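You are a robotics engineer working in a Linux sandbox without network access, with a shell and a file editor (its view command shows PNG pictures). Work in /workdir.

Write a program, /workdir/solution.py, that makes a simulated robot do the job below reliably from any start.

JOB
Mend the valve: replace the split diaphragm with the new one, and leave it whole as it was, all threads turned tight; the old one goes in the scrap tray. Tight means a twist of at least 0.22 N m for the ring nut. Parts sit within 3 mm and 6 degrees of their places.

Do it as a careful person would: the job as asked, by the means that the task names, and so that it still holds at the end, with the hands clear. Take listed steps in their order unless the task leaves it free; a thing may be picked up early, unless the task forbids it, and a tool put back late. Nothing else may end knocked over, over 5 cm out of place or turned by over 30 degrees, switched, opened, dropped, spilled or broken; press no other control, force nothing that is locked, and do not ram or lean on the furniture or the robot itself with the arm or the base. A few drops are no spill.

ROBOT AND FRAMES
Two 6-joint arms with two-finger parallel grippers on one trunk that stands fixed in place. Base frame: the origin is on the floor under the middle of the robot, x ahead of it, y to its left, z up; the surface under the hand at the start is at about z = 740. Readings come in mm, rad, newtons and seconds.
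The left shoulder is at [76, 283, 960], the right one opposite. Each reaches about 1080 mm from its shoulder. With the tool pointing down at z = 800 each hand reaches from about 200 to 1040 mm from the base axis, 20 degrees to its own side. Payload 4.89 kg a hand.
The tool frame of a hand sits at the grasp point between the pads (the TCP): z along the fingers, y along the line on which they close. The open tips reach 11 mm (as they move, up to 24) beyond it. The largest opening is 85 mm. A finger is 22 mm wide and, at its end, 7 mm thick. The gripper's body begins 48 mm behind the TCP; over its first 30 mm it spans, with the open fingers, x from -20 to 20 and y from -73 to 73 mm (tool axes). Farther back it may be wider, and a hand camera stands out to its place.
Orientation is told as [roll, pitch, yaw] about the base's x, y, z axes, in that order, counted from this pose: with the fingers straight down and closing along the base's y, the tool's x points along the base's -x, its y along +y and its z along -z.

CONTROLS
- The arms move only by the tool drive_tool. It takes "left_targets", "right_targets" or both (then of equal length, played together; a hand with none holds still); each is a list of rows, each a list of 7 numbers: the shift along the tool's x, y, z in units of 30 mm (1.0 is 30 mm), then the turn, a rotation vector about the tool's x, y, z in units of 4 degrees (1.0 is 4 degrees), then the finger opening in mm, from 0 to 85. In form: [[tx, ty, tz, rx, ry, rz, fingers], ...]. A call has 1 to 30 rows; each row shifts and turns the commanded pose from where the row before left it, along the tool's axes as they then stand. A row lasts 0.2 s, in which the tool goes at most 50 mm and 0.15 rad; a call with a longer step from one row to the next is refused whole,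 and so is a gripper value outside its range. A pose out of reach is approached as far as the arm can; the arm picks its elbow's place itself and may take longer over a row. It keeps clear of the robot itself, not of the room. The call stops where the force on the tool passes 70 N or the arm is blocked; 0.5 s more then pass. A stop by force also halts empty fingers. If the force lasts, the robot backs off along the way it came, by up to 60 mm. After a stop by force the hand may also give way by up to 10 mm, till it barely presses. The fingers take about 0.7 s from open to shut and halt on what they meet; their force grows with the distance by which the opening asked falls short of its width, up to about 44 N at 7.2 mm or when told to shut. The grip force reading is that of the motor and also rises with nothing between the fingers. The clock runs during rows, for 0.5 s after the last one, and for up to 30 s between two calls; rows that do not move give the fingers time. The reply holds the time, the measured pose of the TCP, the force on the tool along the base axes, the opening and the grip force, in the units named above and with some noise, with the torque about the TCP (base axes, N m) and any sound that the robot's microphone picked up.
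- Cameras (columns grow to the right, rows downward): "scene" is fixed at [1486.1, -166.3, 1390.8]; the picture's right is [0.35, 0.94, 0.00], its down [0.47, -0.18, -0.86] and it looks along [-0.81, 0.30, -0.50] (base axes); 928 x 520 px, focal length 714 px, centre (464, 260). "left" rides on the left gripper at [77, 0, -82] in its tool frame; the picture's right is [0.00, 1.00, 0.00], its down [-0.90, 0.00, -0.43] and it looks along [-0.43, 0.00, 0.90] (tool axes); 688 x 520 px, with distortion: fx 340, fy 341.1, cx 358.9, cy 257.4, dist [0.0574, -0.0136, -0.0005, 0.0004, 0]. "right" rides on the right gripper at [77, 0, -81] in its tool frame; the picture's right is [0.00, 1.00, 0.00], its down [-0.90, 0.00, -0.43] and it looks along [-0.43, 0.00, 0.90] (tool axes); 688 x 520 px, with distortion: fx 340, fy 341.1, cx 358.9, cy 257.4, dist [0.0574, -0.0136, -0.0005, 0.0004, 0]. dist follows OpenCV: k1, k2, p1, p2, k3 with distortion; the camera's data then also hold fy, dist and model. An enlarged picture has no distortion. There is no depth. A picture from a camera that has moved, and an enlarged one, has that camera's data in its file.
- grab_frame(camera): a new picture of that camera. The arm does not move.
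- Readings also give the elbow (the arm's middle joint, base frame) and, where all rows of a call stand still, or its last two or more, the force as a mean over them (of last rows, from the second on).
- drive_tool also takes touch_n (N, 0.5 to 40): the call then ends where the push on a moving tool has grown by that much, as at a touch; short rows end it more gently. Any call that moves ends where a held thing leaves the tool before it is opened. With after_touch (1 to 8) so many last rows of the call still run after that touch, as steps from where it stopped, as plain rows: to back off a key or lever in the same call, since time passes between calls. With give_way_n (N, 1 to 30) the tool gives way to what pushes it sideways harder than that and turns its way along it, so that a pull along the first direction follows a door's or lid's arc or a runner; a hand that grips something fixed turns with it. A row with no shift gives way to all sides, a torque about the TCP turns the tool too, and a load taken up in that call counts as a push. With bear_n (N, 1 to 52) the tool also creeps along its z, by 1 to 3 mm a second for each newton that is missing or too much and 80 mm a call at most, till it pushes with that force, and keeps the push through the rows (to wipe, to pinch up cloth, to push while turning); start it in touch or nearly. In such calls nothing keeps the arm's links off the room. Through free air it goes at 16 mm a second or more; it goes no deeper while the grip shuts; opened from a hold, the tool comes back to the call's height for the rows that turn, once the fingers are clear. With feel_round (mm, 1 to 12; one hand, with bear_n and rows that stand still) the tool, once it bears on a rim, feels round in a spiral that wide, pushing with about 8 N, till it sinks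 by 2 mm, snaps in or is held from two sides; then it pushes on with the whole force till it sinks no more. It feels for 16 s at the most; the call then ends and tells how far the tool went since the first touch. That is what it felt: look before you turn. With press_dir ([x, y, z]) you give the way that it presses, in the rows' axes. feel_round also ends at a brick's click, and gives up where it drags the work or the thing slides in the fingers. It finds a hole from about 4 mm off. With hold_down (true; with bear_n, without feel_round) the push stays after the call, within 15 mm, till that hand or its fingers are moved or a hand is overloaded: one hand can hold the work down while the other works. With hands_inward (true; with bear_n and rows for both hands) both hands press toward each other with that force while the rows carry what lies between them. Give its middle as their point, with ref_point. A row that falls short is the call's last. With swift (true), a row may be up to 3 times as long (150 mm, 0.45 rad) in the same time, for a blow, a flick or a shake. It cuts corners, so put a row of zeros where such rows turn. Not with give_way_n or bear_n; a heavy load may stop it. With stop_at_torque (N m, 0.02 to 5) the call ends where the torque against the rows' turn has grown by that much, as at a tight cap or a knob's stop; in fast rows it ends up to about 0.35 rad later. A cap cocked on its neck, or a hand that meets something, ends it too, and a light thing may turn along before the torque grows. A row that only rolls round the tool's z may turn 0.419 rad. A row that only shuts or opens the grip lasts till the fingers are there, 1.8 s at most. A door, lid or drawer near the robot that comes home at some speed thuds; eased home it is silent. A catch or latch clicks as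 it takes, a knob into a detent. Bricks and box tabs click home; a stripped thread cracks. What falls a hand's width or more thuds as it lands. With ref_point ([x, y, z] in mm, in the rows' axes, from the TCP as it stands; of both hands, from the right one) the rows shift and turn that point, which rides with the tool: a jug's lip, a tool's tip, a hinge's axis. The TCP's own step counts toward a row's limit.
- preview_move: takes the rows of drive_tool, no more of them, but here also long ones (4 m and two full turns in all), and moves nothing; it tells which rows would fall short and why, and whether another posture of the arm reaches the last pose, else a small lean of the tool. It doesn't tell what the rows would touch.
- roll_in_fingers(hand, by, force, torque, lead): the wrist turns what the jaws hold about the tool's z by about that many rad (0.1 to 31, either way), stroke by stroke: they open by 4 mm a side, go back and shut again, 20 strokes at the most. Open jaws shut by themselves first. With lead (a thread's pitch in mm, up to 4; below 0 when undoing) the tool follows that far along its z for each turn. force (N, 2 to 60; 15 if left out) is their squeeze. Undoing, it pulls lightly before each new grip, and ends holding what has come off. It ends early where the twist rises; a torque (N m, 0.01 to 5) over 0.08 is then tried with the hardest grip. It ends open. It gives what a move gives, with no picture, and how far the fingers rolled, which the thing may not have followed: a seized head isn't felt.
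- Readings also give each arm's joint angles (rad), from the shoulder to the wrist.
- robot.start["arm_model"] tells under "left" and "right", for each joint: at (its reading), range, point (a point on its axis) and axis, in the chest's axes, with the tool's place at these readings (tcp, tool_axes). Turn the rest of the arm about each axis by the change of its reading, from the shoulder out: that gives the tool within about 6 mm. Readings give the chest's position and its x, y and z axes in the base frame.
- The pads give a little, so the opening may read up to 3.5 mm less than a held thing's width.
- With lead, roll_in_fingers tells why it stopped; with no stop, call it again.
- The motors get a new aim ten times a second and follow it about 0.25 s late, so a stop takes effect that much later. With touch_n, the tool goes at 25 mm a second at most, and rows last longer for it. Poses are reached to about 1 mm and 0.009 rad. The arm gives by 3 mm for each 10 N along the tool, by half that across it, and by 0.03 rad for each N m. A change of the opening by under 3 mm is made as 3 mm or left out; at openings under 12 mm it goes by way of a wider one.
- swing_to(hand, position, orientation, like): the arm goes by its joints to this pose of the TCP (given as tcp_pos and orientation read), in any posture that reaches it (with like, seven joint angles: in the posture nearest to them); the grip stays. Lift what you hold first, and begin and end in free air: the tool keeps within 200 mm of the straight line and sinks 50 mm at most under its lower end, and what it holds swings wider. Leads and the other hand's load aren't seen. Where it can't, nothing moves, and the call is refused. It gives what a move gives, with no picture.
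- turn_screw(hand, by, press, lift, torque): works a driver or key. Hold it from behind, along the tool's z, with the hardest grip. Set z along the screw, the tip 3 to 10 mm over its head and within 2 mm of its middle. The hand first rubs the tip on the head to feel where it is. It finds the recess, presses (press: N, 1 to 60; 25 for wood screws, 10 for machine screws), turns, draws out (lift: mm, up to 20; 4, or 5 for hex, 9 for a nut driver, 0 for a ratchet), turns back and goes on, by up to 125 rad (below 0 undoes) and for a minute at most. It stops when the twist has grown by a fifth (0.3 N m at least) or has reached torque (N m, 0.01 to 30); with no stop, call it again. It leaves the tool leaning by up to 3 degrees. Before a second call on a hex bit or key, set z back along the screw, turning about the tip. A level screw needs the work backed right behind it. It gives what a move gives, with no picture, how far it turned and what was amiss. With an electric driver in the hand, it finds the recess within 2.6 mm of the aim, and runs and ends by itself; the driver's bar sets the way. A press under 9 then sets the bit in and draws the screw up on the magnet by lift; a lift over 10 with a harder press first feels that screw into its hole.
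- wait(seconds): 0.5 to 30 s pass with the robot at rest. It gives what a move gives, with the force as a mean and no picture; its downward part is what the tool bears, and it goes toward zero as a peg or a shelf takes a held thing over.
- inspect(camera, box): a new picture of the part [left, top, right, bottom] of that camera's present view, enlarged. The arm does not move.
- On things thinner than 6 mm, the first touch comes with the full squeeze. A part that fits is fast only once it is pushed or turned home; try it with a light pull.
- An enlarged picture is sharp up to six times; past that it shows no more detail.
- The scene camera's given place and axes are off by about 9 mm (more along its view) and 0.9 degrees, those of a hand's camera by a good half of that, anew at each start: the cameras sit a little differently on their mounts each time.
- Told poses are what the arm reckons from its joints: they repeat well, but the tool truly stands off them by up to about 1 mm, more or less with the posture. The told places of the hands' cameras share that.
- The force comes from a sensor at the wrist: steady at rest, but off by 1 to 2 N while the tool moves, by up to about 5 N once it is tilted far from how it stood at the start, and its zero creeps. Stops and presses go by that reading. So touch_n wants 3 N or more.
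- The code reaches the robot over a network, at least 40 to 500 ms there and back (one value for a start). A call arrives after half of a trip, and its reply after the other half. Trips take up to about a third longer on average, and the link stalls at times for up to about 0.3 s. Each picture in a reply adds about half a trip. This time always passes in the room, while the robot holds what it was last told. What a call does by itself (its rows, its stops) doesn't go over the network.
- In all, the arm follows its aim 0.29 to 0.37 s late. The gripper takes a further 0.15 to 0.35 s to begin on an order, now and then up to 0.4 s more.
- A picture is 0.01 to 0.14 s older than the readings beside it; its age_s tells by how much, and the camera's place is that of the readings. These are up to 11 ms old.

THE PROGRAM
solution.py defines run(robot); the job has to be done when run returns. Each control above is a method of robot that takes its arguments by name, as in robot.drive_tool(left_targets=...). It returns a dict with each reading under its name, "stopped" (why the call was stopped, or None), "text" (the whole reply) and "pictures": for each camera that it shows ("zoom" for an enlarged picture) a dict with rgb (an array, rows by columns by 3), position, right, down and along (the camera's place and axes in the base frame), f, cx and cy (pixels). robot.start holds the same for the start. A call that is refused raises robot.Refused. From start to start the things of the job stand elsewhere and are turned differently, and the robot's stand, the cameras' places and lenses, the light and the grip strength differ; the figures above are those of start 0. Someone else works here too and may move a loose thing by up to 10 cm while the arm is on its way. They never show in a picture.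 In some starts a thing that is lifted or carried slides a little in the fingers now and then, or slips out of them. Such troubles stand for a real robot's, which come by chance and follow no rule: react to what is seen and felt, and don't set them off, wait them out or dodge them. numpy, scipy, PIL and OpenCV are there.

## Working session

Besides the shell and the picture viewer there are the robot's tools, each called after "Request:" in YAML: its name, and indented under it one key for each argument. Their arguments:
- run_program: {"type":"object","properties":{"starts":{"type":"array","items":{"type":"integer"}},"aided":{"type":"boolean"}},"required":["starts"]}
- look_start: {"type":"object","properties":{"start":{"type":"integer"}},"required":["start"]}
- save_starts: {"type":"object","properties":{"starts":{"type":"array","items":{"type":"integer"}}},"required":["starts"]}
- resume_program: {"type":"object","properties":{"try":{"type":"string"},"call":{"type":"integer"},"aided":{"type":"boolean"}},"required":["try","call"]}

Start 0 reads:
clock: 0.0
left_tcp_pos: [507.5, 336.0, 1083.5]
left_orientation: [0.002, -0.002, -0.002]
left_ft_force: [0.0, 0.0, 0.0]
left_wrist_torque: [0.0, 0.0, 0.0]
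left_grip_width: 85.1
left_grasp_force: 0.2
left_joint angles: [-0.113, -0.126, 0.0, 1.841, 1.716, 1.573, -0.115]
left_elbow: [7.9, 407.1, 1382.0]
right_tcp_pos: [539.0, -153.6, 1051.3]
right_orientation: [0.0, 0.0, -0.002]
right_ft_force: [0.0, 0.0, 0.0]
right_wrist_torque: [0.0, 0.0, 0.0]
right_grip_width: 85.1
right_grasp_force: 0.1
right_joint angles: [0.26, 0.117, 0.0, 1.682, 1.799, 1.571, 0.262]
right_elbow: [105.9, -400.1, 1382.1]
chest position: [0.1, 0.1, 960.0]
chest axes: [[1.0, -0.0004, 0.0], [0.0004, 1.0, 0.0], [0.0, 0.0, 1.0]]
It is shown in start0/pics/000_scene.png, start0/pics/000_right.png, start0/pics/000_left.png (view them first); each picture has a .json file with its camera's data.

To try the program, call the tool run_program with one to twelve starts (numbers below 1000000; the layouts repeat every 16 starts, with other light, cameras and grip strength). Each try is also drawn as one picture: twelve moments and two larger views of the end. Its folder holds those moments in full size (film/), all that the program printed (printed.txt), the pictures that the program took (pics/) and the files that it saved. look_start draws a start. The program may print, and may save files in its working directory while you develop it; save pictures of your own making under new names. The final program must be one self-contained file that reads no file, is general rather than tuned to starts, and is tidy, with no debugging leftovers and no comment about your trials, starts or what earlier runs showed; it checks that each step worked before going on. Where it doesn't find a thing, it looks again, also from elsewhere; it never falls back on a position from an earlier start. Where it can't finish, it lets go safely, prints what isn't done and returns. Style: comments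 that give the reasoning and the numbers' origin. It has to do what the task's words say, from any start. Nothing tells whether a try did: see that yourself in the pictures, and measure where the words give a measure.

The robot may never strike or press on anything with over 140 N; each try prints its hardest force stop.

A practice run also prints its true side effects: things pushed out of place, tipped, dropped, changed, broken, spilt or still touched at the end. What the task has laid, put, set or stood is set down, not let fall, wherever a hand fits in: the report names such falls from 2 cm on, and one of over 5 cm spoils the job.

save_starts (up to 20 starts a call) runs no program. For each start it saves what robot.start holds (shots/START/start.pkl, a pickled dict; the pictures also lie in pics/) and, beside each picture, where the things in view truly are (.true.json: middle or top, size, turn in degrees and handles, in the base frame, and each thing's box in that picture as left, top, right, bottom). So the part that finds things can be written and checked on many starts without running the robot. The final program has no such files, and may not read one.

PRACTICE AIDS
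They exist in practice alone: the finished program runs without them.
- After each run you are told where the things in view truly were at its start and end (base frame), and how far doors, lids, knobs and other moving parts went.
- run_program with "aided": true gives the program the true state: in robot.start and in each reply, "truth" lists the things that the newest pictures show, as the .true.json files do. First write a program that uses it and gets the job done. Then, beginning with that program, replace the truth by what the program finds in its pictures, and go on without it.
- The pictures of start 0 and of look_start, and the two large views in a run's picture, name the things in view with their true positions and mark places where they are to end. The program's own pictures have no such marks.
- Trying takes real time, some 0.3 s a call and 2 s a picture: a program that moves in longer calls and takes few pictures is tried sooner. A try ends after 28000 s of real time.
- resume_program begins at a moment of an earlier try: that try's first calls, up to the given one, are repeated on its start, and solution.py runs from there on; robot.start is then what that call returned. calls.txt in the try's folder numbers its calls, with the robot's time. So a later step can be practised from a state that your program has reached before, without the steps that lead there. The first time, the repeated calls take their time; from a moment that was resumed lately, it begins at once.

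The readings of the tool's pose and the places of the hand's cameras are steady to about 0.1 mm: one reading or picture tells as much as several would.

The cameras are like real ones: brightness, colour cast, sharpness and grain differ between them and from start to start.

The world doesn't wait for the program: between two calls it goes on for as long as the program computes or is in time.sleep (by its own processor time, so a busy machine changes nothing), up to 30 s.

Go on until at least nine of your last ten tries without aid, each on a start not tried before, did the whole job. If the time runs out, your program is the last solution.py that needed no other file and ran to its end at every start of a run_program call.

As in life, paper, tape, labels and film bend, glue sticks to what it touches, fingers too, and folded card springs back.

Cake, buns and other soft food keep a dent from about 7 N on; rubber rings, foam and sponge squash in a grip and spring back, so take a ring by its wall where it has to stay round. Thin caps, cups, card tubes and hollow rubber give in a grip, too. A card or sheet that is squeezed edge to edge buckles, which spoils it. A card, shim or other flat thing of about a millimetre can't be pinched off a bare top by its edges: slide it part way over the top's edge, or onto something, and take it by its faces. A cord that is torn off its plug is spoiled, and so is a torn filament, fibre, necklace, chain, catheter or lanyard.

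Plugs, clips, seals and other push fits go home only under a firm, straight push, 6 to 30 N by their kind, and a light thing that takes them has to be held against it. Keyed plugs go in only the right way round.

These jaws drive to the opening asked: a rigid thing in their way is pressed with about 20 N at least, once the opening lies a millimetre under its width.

```bash
cd /workdir; ls -laR . | head -50; cat start0/pics/*.json; nproc; python3 -c "import sys, numpy, scipy, cv2; print(sys.version, numpy.__version__, scipy.__version__, cv2.__version__)"
```

```text
.:
total 16
drwxr-xr-x  4 agent agent 4096 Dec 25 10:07 .
drwxr-xr-x 22 root  root  4096 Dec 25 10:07 ..
drwxr-xr-x  2 agent agent 4096 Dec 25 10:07 pics
drwxr-xr-x  3 agent agent 4096 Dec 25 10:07 start0

./pics:
total 8
drwxr-xr-x 2 agent agent 4096 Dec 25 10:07 .
drwxr-xr-x 4 agent agent 4096 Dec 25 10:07 ..

./start0:
total 12
drwxr-xr-x 3 agent agent 4096 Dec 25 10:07 .
drwxr-xr-x 4 agent agent 4096 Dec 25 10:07 ..
drwxr-xr-x 2 agent agent 4096 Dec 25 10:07 pics

./start0/pics:
total 1348
drwxr-xr-x 2 agent agent   4096 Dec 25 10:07 .
drwxr-xr-x 3 agent agent   4096 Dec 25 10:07 ..
-rw-r--r-- 1 agent agent    267 Jan  1  1970 000_left.json
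-rw-r--r-- 1 agent agent 354071 Jan  1  1970 000_left.png
-rw-r--r-- 1 agent agent    272 Jan  1  1970 000_right.json
-rw-r--r-- 1 agent agent 338435 Jan  1  1970 000_right.png
-rw-r--r-- 1 agent agent    196 Jan  1  1970 000_scene.json
-rw-r--r-- 1 agent agent 662982 Jan  1  1970 000_scene.png
{"position": [430.3, 336.9, 1165.0], "right": [0.0023, 1.0, 0.0023], "down": [0.9019, -0.003, 0.432], "along": [0.432, 0.001, -0.9019], "f": 340.0, "cx": 358.9, "cy": 257.4, "fy": 341.1, "dist": [0.0574, -0.0136, -0.0005, 0.0004, 0], "model": "radial", "age_s": 0.11}{"position": [461.9, -153.3, 1132.9], "right": [0.001, 1.0, 0.0012], "down": [0.9025, -0.0013, 0.4309], "along": [0.4309, 0.0007, -0.9025], "f": 340.0, "cx": 358.9, "cy": 257.4, "fy": 341.1, "dist": [0.0574, -0.0136, -0.0005, 0.0004, 0], "model": "radial", "age_s": 0.119}{"position": [1486.1, -166.3, 1390.8], "right": [0.3507, 0.9365, 0.0], "down": [0.4726, -0.177, -0.8633], "along": [-0.8085, 0.3028, -0.5046], "f": 714.3, "cx": 464.0, "cy": 260.0, "age_s": 0.096}2
3.13.15 (main, Aug  5 2026, 12:25:43) [GCC 15.3.0] 2.3.5 1.16.1 4.12.0
```

View /workdir/start0/pics/000_scene.png

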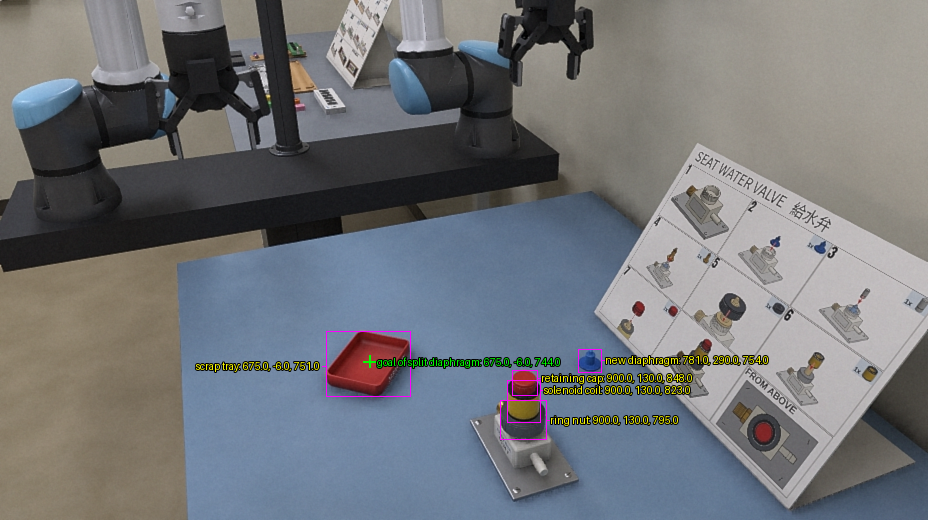

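View /workdir/start0/pics/000_right.png

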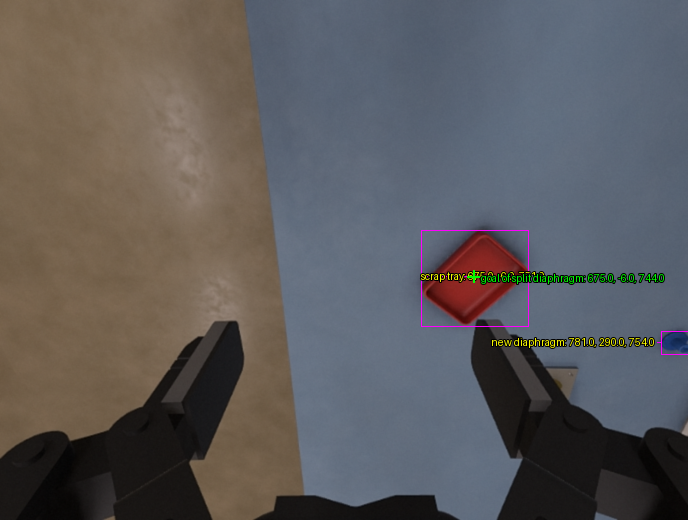

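View /workdir/start0/pics/000_left.png

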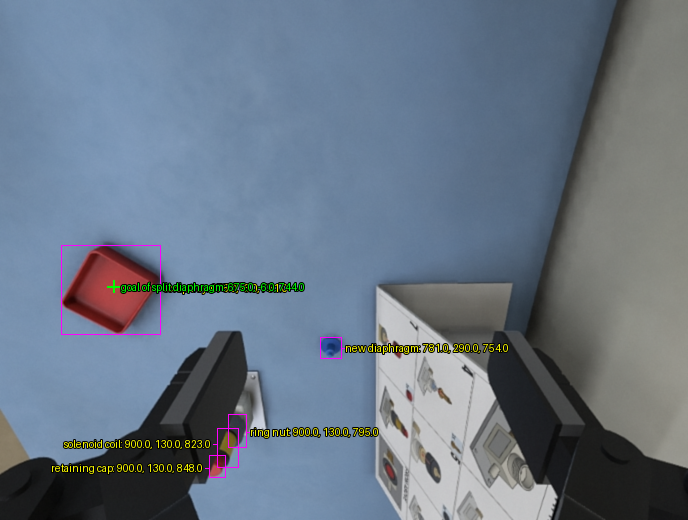

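Request:
save_starts:
  starts: [0,1,2,3,4,5,6,7,8,9,10,11,12,13,14,15]

```text
shots/0: start.pkl, pics/000_scene.true.json, pics/000_right.true.json, pics/000_left.true.json
shots/1: start.pkl, pics/000_scene.true.json, pics/000_right.true.json, pics/000_left.true.json
shots/2: start.pkl, pics/000_scene.true.json, pics/000_right.true.json, pics/000_left.true.json
shots/3: start.pkl, pics/000_scene.true.json, pics/000_right.true.json, pics/000_left.true.json
shots/4: start.pkl, pics/000_scene.true.json, pics/000_right.true.json, pics/000_left.true.json
shots/5: start.pkl, pics/000_scene.true.json, pics/000_right.true.json, pics/000_left.true.json
shots/6: start.pkl, pics/000_scene.true.json, pics/000_right.true.json, pics/000_left.true.json
shots/7: start.pkl, pics/000_scene.true.json, pics/000_right.true.json, pics/000_left.true.json
shots/8: start.pkl, pics/000_scene.true.json, pics/000_right.true.json, pics/000_left.true.json
shots/9: start.pkl, pics/000_scene.true.json, pics/000_right.true.json, pics/000_left.true.json
shots/10: start.pkl, pics/000_scene.true.json, pics/000_right.true.json, pics/000_left.true.json
shots/11: start.pkl, pics/000_scene.true.json, pics/000_right.true.json, pics/000_left.true.json
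shots/12: start.pkl, pics/000_scene.true.json, pics/000_right.true.json, pics/000_left.true.json
shots/13: start.pkl, pics/000_scene.true.json, pics/000_right.true.json, pics/000_left.true.json
shots/14: start.pkl, pics/000_scene.true.json, pics/000_right.true.json, pics/000_left.true.json
shots/15: start.pkl, pics/000_scene.true.json, pics/000_right.true.json, pics/000_left.true.json
```

```bash
cd /workdir; ls shots/0 shots/0/pics; cat shots/0/pics/000_scene.true.json; echo; python3 -c "
import pickle, pprint
s=pickle.load(open('shots/0/start.pkl','rb'))
for k,v in s.items():
    if k=='pictures':
        for c,p in v.items(): print(c,{a:(b if a!='rgb' else b.shape) for a,b in p.items()})
    else: print(k, v)
"
python3 - <<'E'
import json
for i in range(16):
    d=json.load(open(f'/workdir/shots/{i}/pics/000_scene.true.json'))
    print(i, d if i==-1 else '')
    print(json.dumps(d)[:1500])
E
```

```text
shots/0:
pics
start.pkl

shots/0/pics:
000_left.json
000_left.png
000_left.true.json
000_right.json
000_right.png
000_right.true.json
000_scene.json
000_scene.png
000_scene.true.json
{"time_s": 0.0, "things": [{"name": "new diaphragm", "centre": [781.0, 290.0, 754.0], "size": [32.0, 32.0, 27.0], "yaw": -101.0, "tilt": 0, "foot_top_z": [740.0, 767.0], "box": [578, 349, 601, 372]}, {"name": "solenoid coil", "centre": [900.0, 130.0, 823.0], "size": [38.0, 38.0, 36.0], "yaw": 0.0, "tilt": 0, "foot_top_z": [805.0, 841.0], "box": [507, 380, 540, 422]}, {"name": "ring nut", "centre": [900.0, 130.0, 795.0], "size": [53.0, 53.0, 19.0], "yaw": 0.0, "tilt": 0, "foot_top_z": [786.0, 805.0], "box": [500, 400, 546, 439]}, {"name": "retaining cap", "centre": [900.0, 130.0, 848.0], "size": [28.0, 28.0, 14.0], "yaw": 0.0, "tilt": 0, "foot_top_z": [841.0, 855.0], "box": [512, 370, 537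, 395]}, {"name": "scrap tray", "top": [675.0, -6.0, 744.0], "size": [104.0, 79.0], "yaw": 141.0}, {"name": "scrap tray", "centre": [675.0, -6.0, 751.0], "size": [110.0, 85.0, 22.0], "yaw": 141.0, "tilt": 0, "foot_top_z": [740.0, 762.0], "box": [326, 331, 410, 396]}]}
stopped None
text clock: 0.0
left_tcp_pos: [507.5, 336.0, 1083.5]
left_orientation: [0.002, -0.002, -0.002]
left_ft_force: [0.0, 0.0, 0.0]
left_wrist_torque: [0.0, 0.0, 0.0]
left_grip_width: 85.1
left_grasp_force: 0.2
left_joint angles: [-0.113, -0.126, 0.0, 1.841, 1.716, 1.573, -0.115]
left_elbow: [7.9, 407.1, 1382.0]
right_tcp_pos: [539.0, -153.6, 1051.3]
right_orientation: [0.0, 0.0, -0.002]
right_ft_force: [0.0, 0.0, 0.0]
right_wrist_torque: [0.0, 0.0, 0.0]
right_grip_width: 85.1
right_grasp_force: 0.1
right_joint angles: [0.26, 0.117, 0.0, 1.682, 1.799, 1.571, 0.262]
right_elbow: [105.9, -400.1, 1382.1]
chest position: [0.1, 0.1, 960.0]
chest axes: [[1.0, -0.0004, 0.0], [0.0004, 1.0, 0.0], [0.0, 0.0, 1.0]]
clock 0.0
left_tcp_pos [507.5, 336.0, 1083.5]
left_orientation [0.002, -0.002, -0.002]
left_ft_force [0.0, 0.0, 0.0]
left_wrist_torque [0.0, 0.0, 0.0]
left_grip_width 85.1
left_grasp_force 0.2
left_joint angles [-0.113, -0.126, 0.0, 1.841, 1.716, 1.573, -0.115]
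left_elbow [7.9, 407.1, 1382.0]
right_tcp_pos [539.0, -153.6, 1051.3]
right_orientation [0.0, 0.0, -0.002]
right_ft_force [0.0, 0.0, 0.0]
right_wrist_torque [0.0, 0.0, 0.0]
right_grip_width 85.1
right_grasp_force 0.1
right_joint angles [0.26, 0.117, 0.0, 1.682, 1.799, 1.571, 0.262]
right_elbow [105.9, -400.1, 1382.1]
chest position [0.1, 0.1, 960.0]
chest axes [[1.0, -0.0004, 0.0], [0.0004, 1.0, 0.0], [0.0, 0.0, 1.0]]
scene {'position': array([1486.1, -166.3, 1390.8]), 'right': array([0.3507, 0.9365, 0.    ]), 'down': array([ 0.4726, -0.177 , -0.8633]), 'along': array([-0.8085,  0.3028, -0.5046]), 'f': 714.3, 'cx': 464.0, 'cy': 260.0, 'age_s': 0.096, 'rgb': (520, 928, 3)}
right {'position': array([ 461.9, -153.3, 1132.9]), 'right': array([0.001 , 1.    , 0.0012]), 'down': array([ 0.9025, -0.0013,  0.4309]), 'along': array([ 4.309e-01,  7.000e-04, -9.025e-01]), 'f': 340.0, 'cx': 358.9, 'cy': 257.4, 'fy': 341.1, 'dist': array([ 0.0574, -0.0136, -0.0005,  0.0004,  0.    ]), 'model': 'radial', 'age_s': 0.119, 'rgb': (520, 688, 3)}
left {'position': array([ 430.3,  336.9, 1165. ]), 'right': array([0.0023, 1.    , 0.0023]), 'down': array([ 0.9019, -0.003 ,  0.432 ]), 'along': array([ 0.432 ,  0.001 , -0.9019]), 'f': 340.0, 'cx': 358.9, 'cy': 257.4, 'fy': 341.1, 'dist': array([ 0.0574, -0.0136, -0.0005,  0.0004,  0.    ]), 'model': 'radial', 'age_s': 0.11, 'rgb': (520, 688, 3)}
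arm_model {'left': {'at': [-0.1131, -0.12601, 0.0, 1.84045, 1.71601, 1.57202, -0.11502], 'range': [[-2.96706, 2.96706], [-1.65806, 1.95477], [0.0, 0.0], [0.03491, 2.86234], [-1.15192, 4.76475], [-2.96706, 2.96706], [-3.05433, 3.05433]], 'point': [[60.0, 420.0, 0.0], [75.6, 282.9, 0.0], [75.6, 282.9, 0.0], [7.7, 407.0, 421.6], [393.2, 450.8, 365.5], [407.6, 324.6, 365.5], [507.1, 336.1, 265.6]], 'axis': [[0.0, 0.0, -1.0], [-0.1129, 0.9936, 0.0], [0.0, 0.0, 0.0], [-0.1129, 0.9936, 0.0], [0.1129, -0.9936, 0.0], [0.9936, 0.1129, 0.0015], [-0.0014, -0.0014, 1.0]], 'slides': [False, False, False, False, False, False, False], 'tcp': [507.3, 336.3, 123.6], 'tool_axes': [[-1.0, 0.0018, -0.0014], [0.0018, 1.0, 0.0014], [0.0014, 0.0014, -1.0]]}, 'right': {'at': [0.26093, 0.11729, 0.0, 1.6818, 1.79926, 1.57045, 0.26145], 'range': [[-2.96706, 2.96706], [-1.65806, 1.95477], [0.0, 0.0], [0.03491, 2.86234], [-1.15192, 4.76475], [-2.96706, 2.96706], [-3.05433, 3.05433]], 'point': [[60.0, -420.0, 0.0], [24.4, -286.7, 0.0], [24.4, -286.7, 0.0], [106.3, -400.4, 422.1], [475.2, -301.9, 333.4], [442.4, -179.2, 333.4], [539.0, -153.4, 233.4]], 'axis': [[0.0, 0.0, 1.0], [-0.2579, 0.9662, 0.0], [0.0, 0.0, 0.0], [-0.2579, 0.9662, 0.0], [0.2579, -0.9662, 0.0], [-0.9662, -0.2579, -0.0002], [0.0001, 0.0004, -1.0]], 'slides': [False, False, False, False, False, False, False], 'tcp': [539.1, -153.3, 91.3], 'tool_axes': [[-1.0, 0.0006, -0.0001], [0.0006, 1.0, 0.0004], [0.0001, 0.0004, -1.0]]}}
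0 
{"time_s": 0.0, "things": [{"name": "new diaphragm", "centre": [781.0, 290.0, 754.0], "size": [32.0, 32.0, 27.0], "yaw": -101.0, "tilt": 0, "foot_top_z": [740.0, 767.0], "box": [578, 349, 601, 372]}, {"name": "solenoid coil", "centre": [900.0, 130.0, 823.0], "size": [38.0, 38.0, 36.0], "yaw": 0.0, "tilt": 0, "foot_top_z": [805.0, 841.0], "box": [507, 380, 540, 422]}, {"name": "ring nut", "centre": [900.0, 130.0, 795.0], "size": [53.0, 53.0, 19.0], "yaw": 0.0, "tilt": 0, "foot_top_z": [786.0, 805.0], "box": [500, 400, 546, 439]}, {"name": "retaining cap", "centre": [900.0, 130.0, 848.0], "size": [28.0, 28.0, 14.0], "yaw": 0.0, "tilt": 0, "foot_top_z": [841.0, 855.0], "box": [512, 370, 537, 395]}, {"name": "scrap tray", "top": [675.0, -6.0, 744.0], "size": [104.0, 79.0], "yaw": 141.0}, {"name": "scrap tray", "centre": [675.0, -6.0, 751.0], "size": [110.0, 85.0, 22.0], "yaw": 141.0, "tilt": 0, "foot_top_z": [740.0, 762.0], "box": [326, 331, 410, 396]}]}
1 
{"time_s": 0.0, "things": [{"name": "new diaphragm", "centre": [774.0, 30.0, 754.0], "size": [32.0, 32.0, 27.0], "yaw": 36.0, "tilt": 0, "foot_top_z": [740.0, 767.0], "box": [432, 363, 456, 387]}, {"name": "solenoid coil", "centre": [900.0, 130.0, 823.0], "size": [38.0, 38.0, 36.0], "yaw": 0.0, "tilt": 0, "foot_top_z": [805.0, 841.0], "box": [531, 370, 567, 414]}, {"name": "ring nut", "centre": [900.0, 130.0, 795.0], "size": [53.0, 53.0, 19.0], "yaw": 0.0, "tilt": 0, "foot_top_z": [786.0, 805.0], "box": [523, 389, 570, 431]}, {"name": "retaining cap", "centre": [900.0, 130.0, 848.0], "size": [28.0, 28.0, 14.0], "yaw": 0.0, "tilt": 0, "foot_top_z": [841.0, 855.0], "box": [537, 362, 563, 387]}, {"name": "scrap tray", "top": [671.0, 138.0, 744.0], "size": [104.0, 79.0], "yaw": -31.0}, {"name": "leaflet", "centre": [778.0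, 407.0, 873.0], "size": [420.0, 193.0, 265.0], "yaw": 3.0, "tilt": 0, "foot_top_z": [740.0, 1005.0], "box": [590, 108, 928, 478]}, {"name": "scrap tray", "centre": [671.0, 138.0, 751.0], "size": [110.0, 85.0, 22.0], "yaw": -31.0, "tilt": 0, "foot_top_z": [740.0, 762.0], "box": [467, 284, 542, 348]}]}
2 
{"time_s": 0.0, "things": [{"name": "new diaphragm", "centre": [788.0, 167.0, 754.0], "size": [32.0, 32.0, 27.0], "yaw": -152.0, "tilt": 0, "foot_top_z": [740.0, 767.0], "box": [514, 338, 533, 357]}, {"name": "solenoid coil", "centre": [900.0, 130.0, 823.0], "size": [38.0, 38.0, 36.0], "yaw": 0.0, "tilt": 0, "foot_top_z": [805.0, 841.0], "box": [515, 354, 547, 392]}, {"name": "ring nut", "centre": [900.0, 130.0, 795.0], "size": [53.0, 53.0, 19.0], "yaw": 0.0, "tilt": 0, "foot_top_z": [786.0, 805.0], "box": [509, 370, 550, 407]}, {"name": "retaining cap", "centre": [900.0, 130.0, 848.0], "size": [28.0, 28.0, 14.0], "yaw": 0.0, "tilt": 0, "foot_top_z": [841.0, 855.0], "box": [520, 346, 543, 369]}, {"name": "scrap tray", "top": [689.0, 69.0, 744.0], "size": [104.0, 79.0], "yaw": 24.0}, {"name": "scrap tray", "centre": [689.0, 69.0, 751.0], "size": [110.0, 85.0, 22.0], "yaw": 24.0, "tilt": 0, "foot_top_z": [740.0, 762.0], "box": [406, 285, 486, 348]}, {"name": "leaflet", "centre": [905.0, 321.0, 873.0], "size": [420.0, 193.0, 265.0], "yaw": 5.0, "tilt": 0, "foot_top_z": [740.0, 1005.0], "box": [532, 149, 878, 520]}]}
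3 
{"time_s": 0.0, "things": [{"name": "new diaphragm", "centre": [643.0, 191.0, 754.0], "size": [32.0, 32.0, 27.0], "yaw": 145.0, "tilt": 0, "foot_top_z": [740.0, 767.0], "box": [500, 311, 524, 333]}, {"name": "solenoid coil", "centre": [850.0, 180.0, 823.0], "size": [38.0, 38.0, 36.0], "yaw": 0.0, "tilt": 0, "foot_top_z": [805.0, 841.0], "box": [604, 385, 643, 429]}, {"name": "ring nut", "centre": [850.0, 180.0, 795.0], "size": [53.0, 53.0, 19.0], "yaw": 0.0, "tilt": 0, "foot_top_z": [786.0, 805.0], "box": [595, 396, 644, 443]}, {"name": "retaining cap", "centre": [850.0, 180.0, 848.0], "size": [28.0, 28.0, 14.0], "yaw": 0.0, "tilt": 0, "foot_top_z": [841.0, 855.0], "box": [613, 381, 641, 409]}, {"name": "scrap tray", "top": [550.0, 74.0, 744.0], "size": [104.0, 79.0], "yaw": -35.0}, {"name": "leaflet", "centre": [728.0, 418.0, 873.0], "size": [420.0, 193.0, 265.0], "yaw": -2.0, "tilt": 0, "foot_top_z": [740.0, 1005.0], "box": [531, 45, 917, 432]}, {"name": "scrap tray", "centre": [550.0, 74.0, 751.0], "size": [110.0, 85.0, 22.0], "yaw": -35.0, "tilt": 0, "foot_top_z": [740.0, 762.0], "box": [369, 279, 435, 352]}]}
4 
{"time_s": 0.0, "things": [{"name": "new diaphragm", "centre": [988.0, 112.0, 754.0], "size": [32.0, 32.0, 27.0], "yaw": -112.0, "tilt": 0, "foot_top_z": [740.0, 767.0], "box": [476, 457, 504, 485]}, {"name": "solenoid coil", "centre": [850.0, 180.0, 823.0], "size": [38.0, 38.0, 36.0], "yaw": 0.0, "tilt": 0, "foot_top_z": [805.0, 841.0], "box": [513, 322, 545, 360]}, {"name": "ring nut", "centre": [850.0, 180.0, 795.0], "size": [53.0, 53.0, 19.0], "yaw": 0.0, "tilt": 0, "foot_top_z": [786.0, 805.0], "box": [507, 342, 549, 376]}, {"name": "retaining cap", "centre": [850.0, 180.0, 848.0], "size": [28.0, 28.0, 14.0], "yaw": 0.0, "tilt": 0, "foot_top_z": [841.0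, 855.0], "box": [518, 314, 541, 335]}, {"name": "scrap tray", "top": [743.0, 61.0, 744.0], "size": [104.0, 79.0], "yaw": -105.0}, {"name": "leaflet", "centre": [808.0, 430.0, 873.0], "size": [420.0, 193.0, 265.0], "yaw": 13.0, "tilt": 0, "foot_top_z": [740.0, 1005.0], "box": [567, 126, 917, 487]}, {"name": "scrap tray", "centre": [743.0, 61.0, 751.0], "size": [110.0, 85.0, 22.0], "yaw": -105.0, "tilt": 0, "foot_top_z": [740.0, 762.0], "box": [390, 312, 473, 364]}]}
5 
{"time_s": 0.0, "things": [{"name": "new diaphragm", "centre": [787.0, 41.0, 754.0], "size": [32.0, 32.0, 27.0], "yaw": -38.0, "tilt": 0, "foot_top_z": [740.0, 767.0], "box": [392, 352, 410, 369]}, {"name": "solenoid coil", "centre": [900.0, 130.0, 823.0], "size": [38.0, 38.0, 36.0], "yaw": 0.0, "tilt": 0, "foot_top_z": [805.0, 841.0], "box": [465, 336, 488, 364]}, {"name": "ring nut", "centre": [900.0, 130.0, 795.0], "size": [53.0, 53.0, 19.0], "yaw": 0.0, "tilt": 0, "foot_top_z": [786.0, 805.0], "box": [460, 349, 492, 376]}, {"name": "retaining cap", "centre": [900.0, 130.0, 848.0], "size": [28.0, 28.0, 14.0], "yaw": 0.0, "tilt": 0, "foot_top_z": [841.0, 855.0], "box": [468, 329, 485, 346]}, {"name": "scrap tray", "top": [646.0, 101.0, 744.0], "size": [104.0, 79.0], "yaw": 106.0}, {"name": "scrap tray", "centre": [646.0, 101.0, 751.0], "size": [110.0, 85.0, 22.0], "yaw": 106.0, "tilt": 0, "foot_top_z": [740.0, 762.0], "box": [361, 282, 428, 331]}, {"name": "leaflet", "centre": [916.0, 437.0, 873.0], "size": [420.0, 193.0, 265.0], "yaw": 5.0, "tilt": 0, "foot_top_z": [740.0, 1005.0], "box": [507, 159, 760, 419]}]}
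6 
{"time_s": 0.0, "things": [{"name": "new diaphragm", "centre": [689.0, 137.0, 754.0], "size": [32.0, 32.0, 27.0], "yaw": 13.0, "tilt": 0, "foot_top_z": [740.0, 767.0], "box": [460, 306, 482, 327]}, {"name": "solenoid coil", "centre": [900.0, 130.0, 823.0], "size": [38.0, 38.0, 36.0], "yaw": 0.0, "tilt": 0, "foot_top_z": [805.0, 841.0], "box": [505, 391, 539, 431]}, {"name": "ring nut", "centre": [900.0, 130.0, 795.0], "size": [53.0, 53.0, 19.0], "yaw": 0.0, "tilt": 0, "foot_top_z": [786.0, 805.0], "box": [498, 403, 543, 445]}, {"name": "retaining cap", "centre": [900.0, 130.0, 848.0], "size": [28.0, 28.0, 14.0], "yaw": 0.0, "tilt": 0, "foot_top_z": [841.0, 855.0], "box": [511, 385, 536, 411]}, {"name": "scrap tray", "top": [679.0, 9.0, 744.0], "size": [104.0, 79.0], "yaw": 106.0}, {"name": "leaflet", "centre": [797.0, 386.0, 873.0], "size": [420.0, 193.0, 265.0], "yaw": 21.0, "tilt": 0, "foot_top_z": [740.0, 1005.0], "box": [512, 100, 897, 478]}, {"name": "scrap tray", "centre": [679.0, 9.0, 751.0], "size": [110.0, 85.0, 22.0], "yaw": 106.0, "tilt": 0, "foot_top_z": [740.0, 762.0], "box": [338, 292, 430, 368]}]}
7 
{"time_s": 0.0, "things": [{"name": "new diaphragm", "centre": [736.0, 102.0, 754.0], "size": [32.0, 32.0, 27.0], "yaw": 10.0, "tilt": 0, "foot_top_z": [740.0, 767.0], "box": [472, 372, 495, 396]}, {"name": "solenoid coil", "centre": [850.0, 130.0, 823.0], "size": [38.0, 38.0, 36.0], "yaw": 0.0, "tilt": 0, "foot_top_z": [805.0, 841.0], "box": [526, 368, 558, 408]}, {"name": "ring nut", "centre": [850.0, 130.0, 795.0], "size": [53.0, 53.0, 19.0], "yaw": 0.0, "tilt": 0, "foot_top_z": [786.0, 805.0], "box": [519, 388, 563, 424]}, {"name": "retaining cap", "centre": [850.0, 130.0, 848.0], "size": [28.0, 28.0, 14.0], "yaw": 0.0, "tilt": 0, "foot_top_z": [841.0,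 855.0], "box": [531, 359, 555, 382]}, {"name": "scrap tray", "top": [605.0, -26.0, 744.0], "size": [104.0, 79.0], "yaw": 9.0}, {"name": "scrap tray", "centre": [605.0, -26.0, 751.0], "size": [110.0, 85.0, 22.0], "yaw": 9.0, "tilt": 0, "foot_top_z": [740.0, 762.0], "box": [329, 320, 409, 383]}]}
8 
{"time_s": 0.0, "things": [{"name": "new diaphragm", "centre": [750.0, 50.0, 754.0], "size": [32.0, 32.0, 27.0], "yaw": 28.0, "tilt": 0, "foot_top_z": [740.0, 767.0], "box": [464, 328, 482, 345]}, {"name": "solenoid coil", "centre": [850.0, 130.0, 823.0], "size": [38.0, 38.0, 36.0], "yaw": 0.0, "tilt": 0, "foot_top_z": [805.0, 841.0], "box": [529, 312, 553, 340]}, {"name": "ring nut", "centre": [850.0, 130.0, 795.0], "size": [53.0, 53.0, 19.0], "yaw": 0.0, "tilt": 0, "foot_top_z": [786.0, 805.0], "box": [524, 325, 556, 351]}, {"name": "retaining cap", "centre": [850.0, 130.0, 848.0], "size": [28.0, 28.0, 14.0], "yaw": 0.0, "tilt": 0, "foot_top_z": [841.0, 855.0], "box": [533, 305, 550, 321]}, {"name": "scrap tray", "top": [573.0, -41.0, 744.0], "size": [104.0, 79.0], "yaw": 27.0}, {"name": "leaflet", "centre": [881.0, 328.0, 873.0], "size": [420.0, 193.0, 265.0], "yaw": 7.0, "tilt": 0, "foot_top_z": [740.0, 1005.0], "box": [531, 160, 794, 435]}, {"name": "scrap tray", "centre": [573.0, -41.0, 751.0], "size": [110.0, 85.0, 22.0], "yaw": 27.0, "tilt": 0, "foot_top_z": [740.0, 762.0], "box": [360, 272, 426, 318]}]}
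9 
{"time_s": 0.0, "things": [{"name": "new diaphragm", "centre": [649.0, 71.0, 754.0], "size": [32.0, 32.0, 27.0], "yaw": -127.0, "tilt": 0, "foot_top_z": [740.0, 767.0], "box": [395, 307, 415, 326]}, {"name": "solenoid coil", "centre": [850.0, 180.0, 823.0], "size": [38.0, 38.0, 36.0], "yaw": 0.0, "tilt": 0, "foot_top_z": [805.0, 841.0], "box": [502, 360, 531, 394]}, {"name": "ring nut", "centre": [850.0, 180.0, 795.0], "size": [53.0, 53.0, 19.0], "yaw": 0.0, "tilt": 0, "foot_top_z": [786.0, 805.0], "box": [496, 370, 534, 405]}, {"name": "retaining cap", "centre": [850.0, 180.0, 848.0], "size": [28.0, 28.0, 14.0], "yaw": 0.0, "tilt": 0, "foot_top_z": [841.0, 855.0], "box": [506, 355, 528, 378]}, {"name": "scrap tray", "top": [542.0, 165.0, 744.0], "size": [104.0, 79.0], "yaw": -1.0}, {"name": "leaflet", "centre": [878.0, 406.0, 873.0], "size": [420.0, 193.0, 265.0], "yaw": 17.0, "tilt": 0, "foot_top_z": [740.0, 1005.0], "box": [521, 156, 895, 520]}]}
10 
{"time_s": 0.0, "things": [{"name": "new diaphragm", "centre": [741.0, 137.0, 754.0], "size": [32.0, 32.0, 27.0], "yaw": 143.0, "tilt": 0, "foot_top_z": [740.0, 767.0], "box": [475, 305, 498, 326]}, {"name": "solenoid coil", "centre": [900.0, 130.0, 823.0], "size": [38.0, 38.0, 36.0], "yaw": 0.0, "tilt": 0, "foot_top_z": [805.0, 841.0], "box": [525, 340, 559, 380]}, {"name": "ring nut", "centre": [900.0, 130.0, 795.0], "size": [53.0, 53.0, 19.0], "yaw": 0.0, "tilt": 0, "foot_top_z": [786.0, 805.0], "box": [518, 356, 562, 395]}, {"name": "retaining cap", "centre": [900.0, 130.0, 848.0], "size": [28.0, 28.0, 14.0], "yaw": 0.0, "tilt": 0, "foot_top_z": [841.0, 855.0], "box": [531, 333, 555, 358]}, {"name": "scrap tray", "top": [757.0, 22.0, 744.0], "size": [104.0, 79.0], "yaw": 16.0}, {"name": "leaflet", "centre": [924.0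, 341.0, 873.0], "size": [420.0, 193.0, 265.0], "yaw": 12.0, "tilt": 0, "foot_top_z": [740.0, 1005.0], "box": [526, 114, 928, 511]}, {"name": "scrap tray", "centre": [757.0, 22.0, 751.0], "size": [110.0, 85.0, 22.0], "yaw": 16.0, "tilt": 0, "foot_top_z": [740.0, 762.0], "box": [371, 308, 464, 388]}]}
11 
{"time_s": 0.0, "things": [{"name": "new diaphragm", "centre": [800.0, -6.0, 754.0], "size": [32.0, 32.0, 27.0], "yaw": -92.0, "tilt": 0, "foot_top_z": [740.0, 767.0], "box": [427, 404, 453, 431]}, {"name": "solenoid coil", "centre": [900.0, 130.0, 823.0], "size": [38.0, 38.0, 36.0], "yaw": 0.0, "tilt": 0, "foot_top_z": [805.0, 841.0], "box": [565, 350, 600, 393]}, {"name": "ring nut", "centre": [900.0, 130.0, 795.0], "size": [53.0, 53.0, 19.0], "yaw": 0.0, "tilt": 0, "foot_top_z": [786.0, 805.0], "box": [557, 371, 604, 410]}, {"name": "retaining cap", "centre": [900.0, 130.0, 848.0], "size": [28.0, 28.0, 14.0], "yaw": 0.0, "tilt": 0, "foot_top_z": [841.0, 855.0], "box": [571, 341, 597, 366]}, {"name": "scrap tray", "top": [608.0, 153.0, 744.0], "size": [104.0, 79.0], "yaw": -27.0}, {"name": "scrap tray", "centre": [608.0, 153.0, 751.0], "size": [110.0, 85.0, 22.0], "yaw": -27.0, "tilt": 0, "foot_top_z": [740.0, 762.0], "box": [425, 272, 489, 327]}, {"name": "leaflet", "centre": [794.0, 409.0, 873.0], "size": [420.0, 193.0, 265.0], "yaw": 4.0, "tilt": 0, "foot_top_z": [740.0, 1005.0], "box": [522, 94, 871, 406]}]}
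12 
{"time_s": 0.0, "things": [{"name": "new diaphragm", "centre": [636.0, 52.0, 754.0], "size": [32.0, 32.0, 27.0], "yaw": 122.0, "tilt": 0, "foot_top_z": [740.0, 767.0], "box": [428, 299, 445, 315]}, {"name": "solenoid coil", "centre": [850.0, 130.0, 823.0], "size": [38.0, 38.0, 36.0], "yaw": 0.0, "tilt": 0, "foot_top_z": [805.0, 841.0], "box": [526, 315, 549, 343]}, {"name": "ring nut", "centre": [850.0, 130.0, 795.0], "size": [53.0, 53.0, 19.0], "yaw": 0.0, "tilt": 0, "foot_top_z": [786.0, 805.0], "box": [521, 327, 552, 354]}, {"name": "retaining cap", "centre": [850.0, 130.0, 848.0], "size": [28.0, 28.0, 14.0], "yaw": 0.0, "tilt": 0, "foot_top_z": [841.0, 855.0], "box": [530, 308, 547, 325]}, {"name": "scrap tray", "top": [748.0, -14.0, 744.0], "size": [104.0, 79.0], "yaw": 31.0}, {"name": "leaflet", "centre": [860.0, 320.0, 873.0], "size": [420.0, 193.0, 265.0], "yaw": 1.0, "tilt": 0, "foot_top_z": [740.0, 1005.0], "box": [513, 148, 766, 420]}, {"name": "scrap tray", "centre": [748.0, -14.0, 751.0], "size": [110.0, 85.0, 22.0], "yaw": 31.0, "tilt": 0, "foot_top_z": [740.0, 762.0], "box": [399, 327, 472, 381]}]}
13 
{"time_s": 0.0, "things": [{"name": "new diaphragm", "centre": [935.0, 167.0, 754.0], "size": [32.0, 32.0, 27.0], "yaw": 136.0, "tilt": 0, "foot_top_z": [740.0, 767.0], "box": [547, 411, 567, 431]}, {"name": "solenoid coil", "centre": [900.0, 230.0, 823.0], "size": [38.0, 38.0, 36.0], "yaw": 0.0, "tilt": 0, "foot_top_z": [805.0, 841.0], "box": [568, 347, 594, 377]}, {"name": "ring nut", "centre": [900.0, 230.0, 795.0], "size": [53.0, 53.0, 19.0], "yaw": 0.0, "tilt": 0, "foot_top_z": [786.0, 805.0], "box": [563, 359, 596, 389]}, {"name": "retaining cap", "centre": [900.0, 230.0, 848.0], "size": [28.0, 28.0, 14.0], "yaw": 0.0, "tilt": 0, "foot_top_z": [841.0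, 855.0], "box": [573, 341, 592, 359]}, {"name": "scrap tray", "top": [818.0, 64.0, 744.0], "size": [104.0, 79.0], "yaw": 157.0}, {"name": "leaflet", "centre": [760.0, 403.0, 873.0], "size": [420.0, 193.0, 265.0], "yaw": 5.0, "tilt": 0, "foot_top_z": [740.0, 1005.0], "box": [505, 139, 750, 405]}]}
14 
{"time_s": 0.0, "things": [{"name": "new diaphragm", "centre": [805.0, 49.0, 754.0], "size": [32.0, 32.0, 27.0], "yaw": 159.0, "tilt": 0, "foot_top_z": [740.0, 767.0], "box": [466, 437, 492, 462]}, {"name": "solenoid coil", "centre": [900.0, 130.0, 823.0], "size": [38.0, 38.0, 36.0], "yaw": 0.0, "tilt": 0, "foot_top_z": [805.0, 841.0], "box": [565, 392, 599, 432]}, {"name": "ring nut", "centre": [900.0, 130.0, 795.0], "size": [53.0, 53.0, 19.0], "yaw": 0.0, "tilt": 0, "foot_top_z": [786.0, 805.0], "box": [558, 408, 602, 448]}, {"name": "retaining cap", "centre": [900.0, 130.0, 848.0], "size": [28.0, 28.0, 14.0], "yaw": 0.0, "tilt": 0, "foot_top_z": [841.0, 855.0], "box": [571, 383, 595, 407]}, {"name": "scrap tray", "top": [663.0, 60.0, 744.0], "size": [104.0, 79.0], "yaw": 114.0}, {"name": "scrap tray", "centre": [663.0, 60.0, 751.0], "size": [110.0, 85.0, 22.0], "yaw": 114.0, "tilt": 0, "foot_top_z": [740.0, 762.0], "box": [367, 355, 450, 427]}]}
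15 
{"time_s": 0.0, "things": [{"name": "new diaphragm", "centre": [741.0, 90.0, 754.0], "size": [32.0, 32.0, 27.0], "yaw": -31.0, "tilt": 0, "foot_top_z": [740.0, 767.0], "box": [388, 342, 410, 363]}, {"name": "solenoid coil", "centre": [850.0, 180.0, 823.0], "size": [38.0, 38.0, 36.0], "yaw": 0.0, "tilt": 0, "foot_top_z": [805.0, 841.0], "box": [473, 329, 501, 363]}, {"name": "ring nut", "centre": [850.0, 180.0, 795.0], "size": [53.0, 53.0, 19.0], "yaw": 0.0, "tilt": 0, "foot_top_z": [786.0, 805.0], "box": [467, 344, 505, 377]}, {"name": "retaining cap", "centre": [850.0, 180.0, 848.0], "size": [28.0, 28.0, 14.0], "yaw": 0.0, "tilt": 0, "foot_top_z": [841.0, 855.0], "box": [477, 321, 498, 342]}, {"name": "scrap tray", "top": [601.0, 69.0, 744.0], "size": [104.0, 79.0], "yaw": -109.0}, {"name": "scrap tray", "centre": [601.0, 69.0, 751.0], "size": [110.0, 85.0, 22.0], "yaw": -109.0, "tilt": 0, "foot_top_z": [740.0, 762.0], "box": [318, 276, 388, 323]}]}
```

```bash
cd /workdir; mkdir -p my; python3 - <<'E'
import cv2, numpy as np
for k in range(2):
    ims=[cv2.imread(f'shots/{i}/pics/000_scene.png') for i in range(8*k,8*k+8)]
    ims=[cv2.resize(i,(928,520)) for i in ims]
    for j,i in enumerate(ims): cv2.putText(i,str(8*k+j),(10,30),0,1,(0,255,255),2)
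    cv2.imwrite(f'my/scenes{k}.png',np.vstack([np.hstack(ims[2*r:2*r+2]) for r in range(4)]))
E
```

```text
(no output)
```

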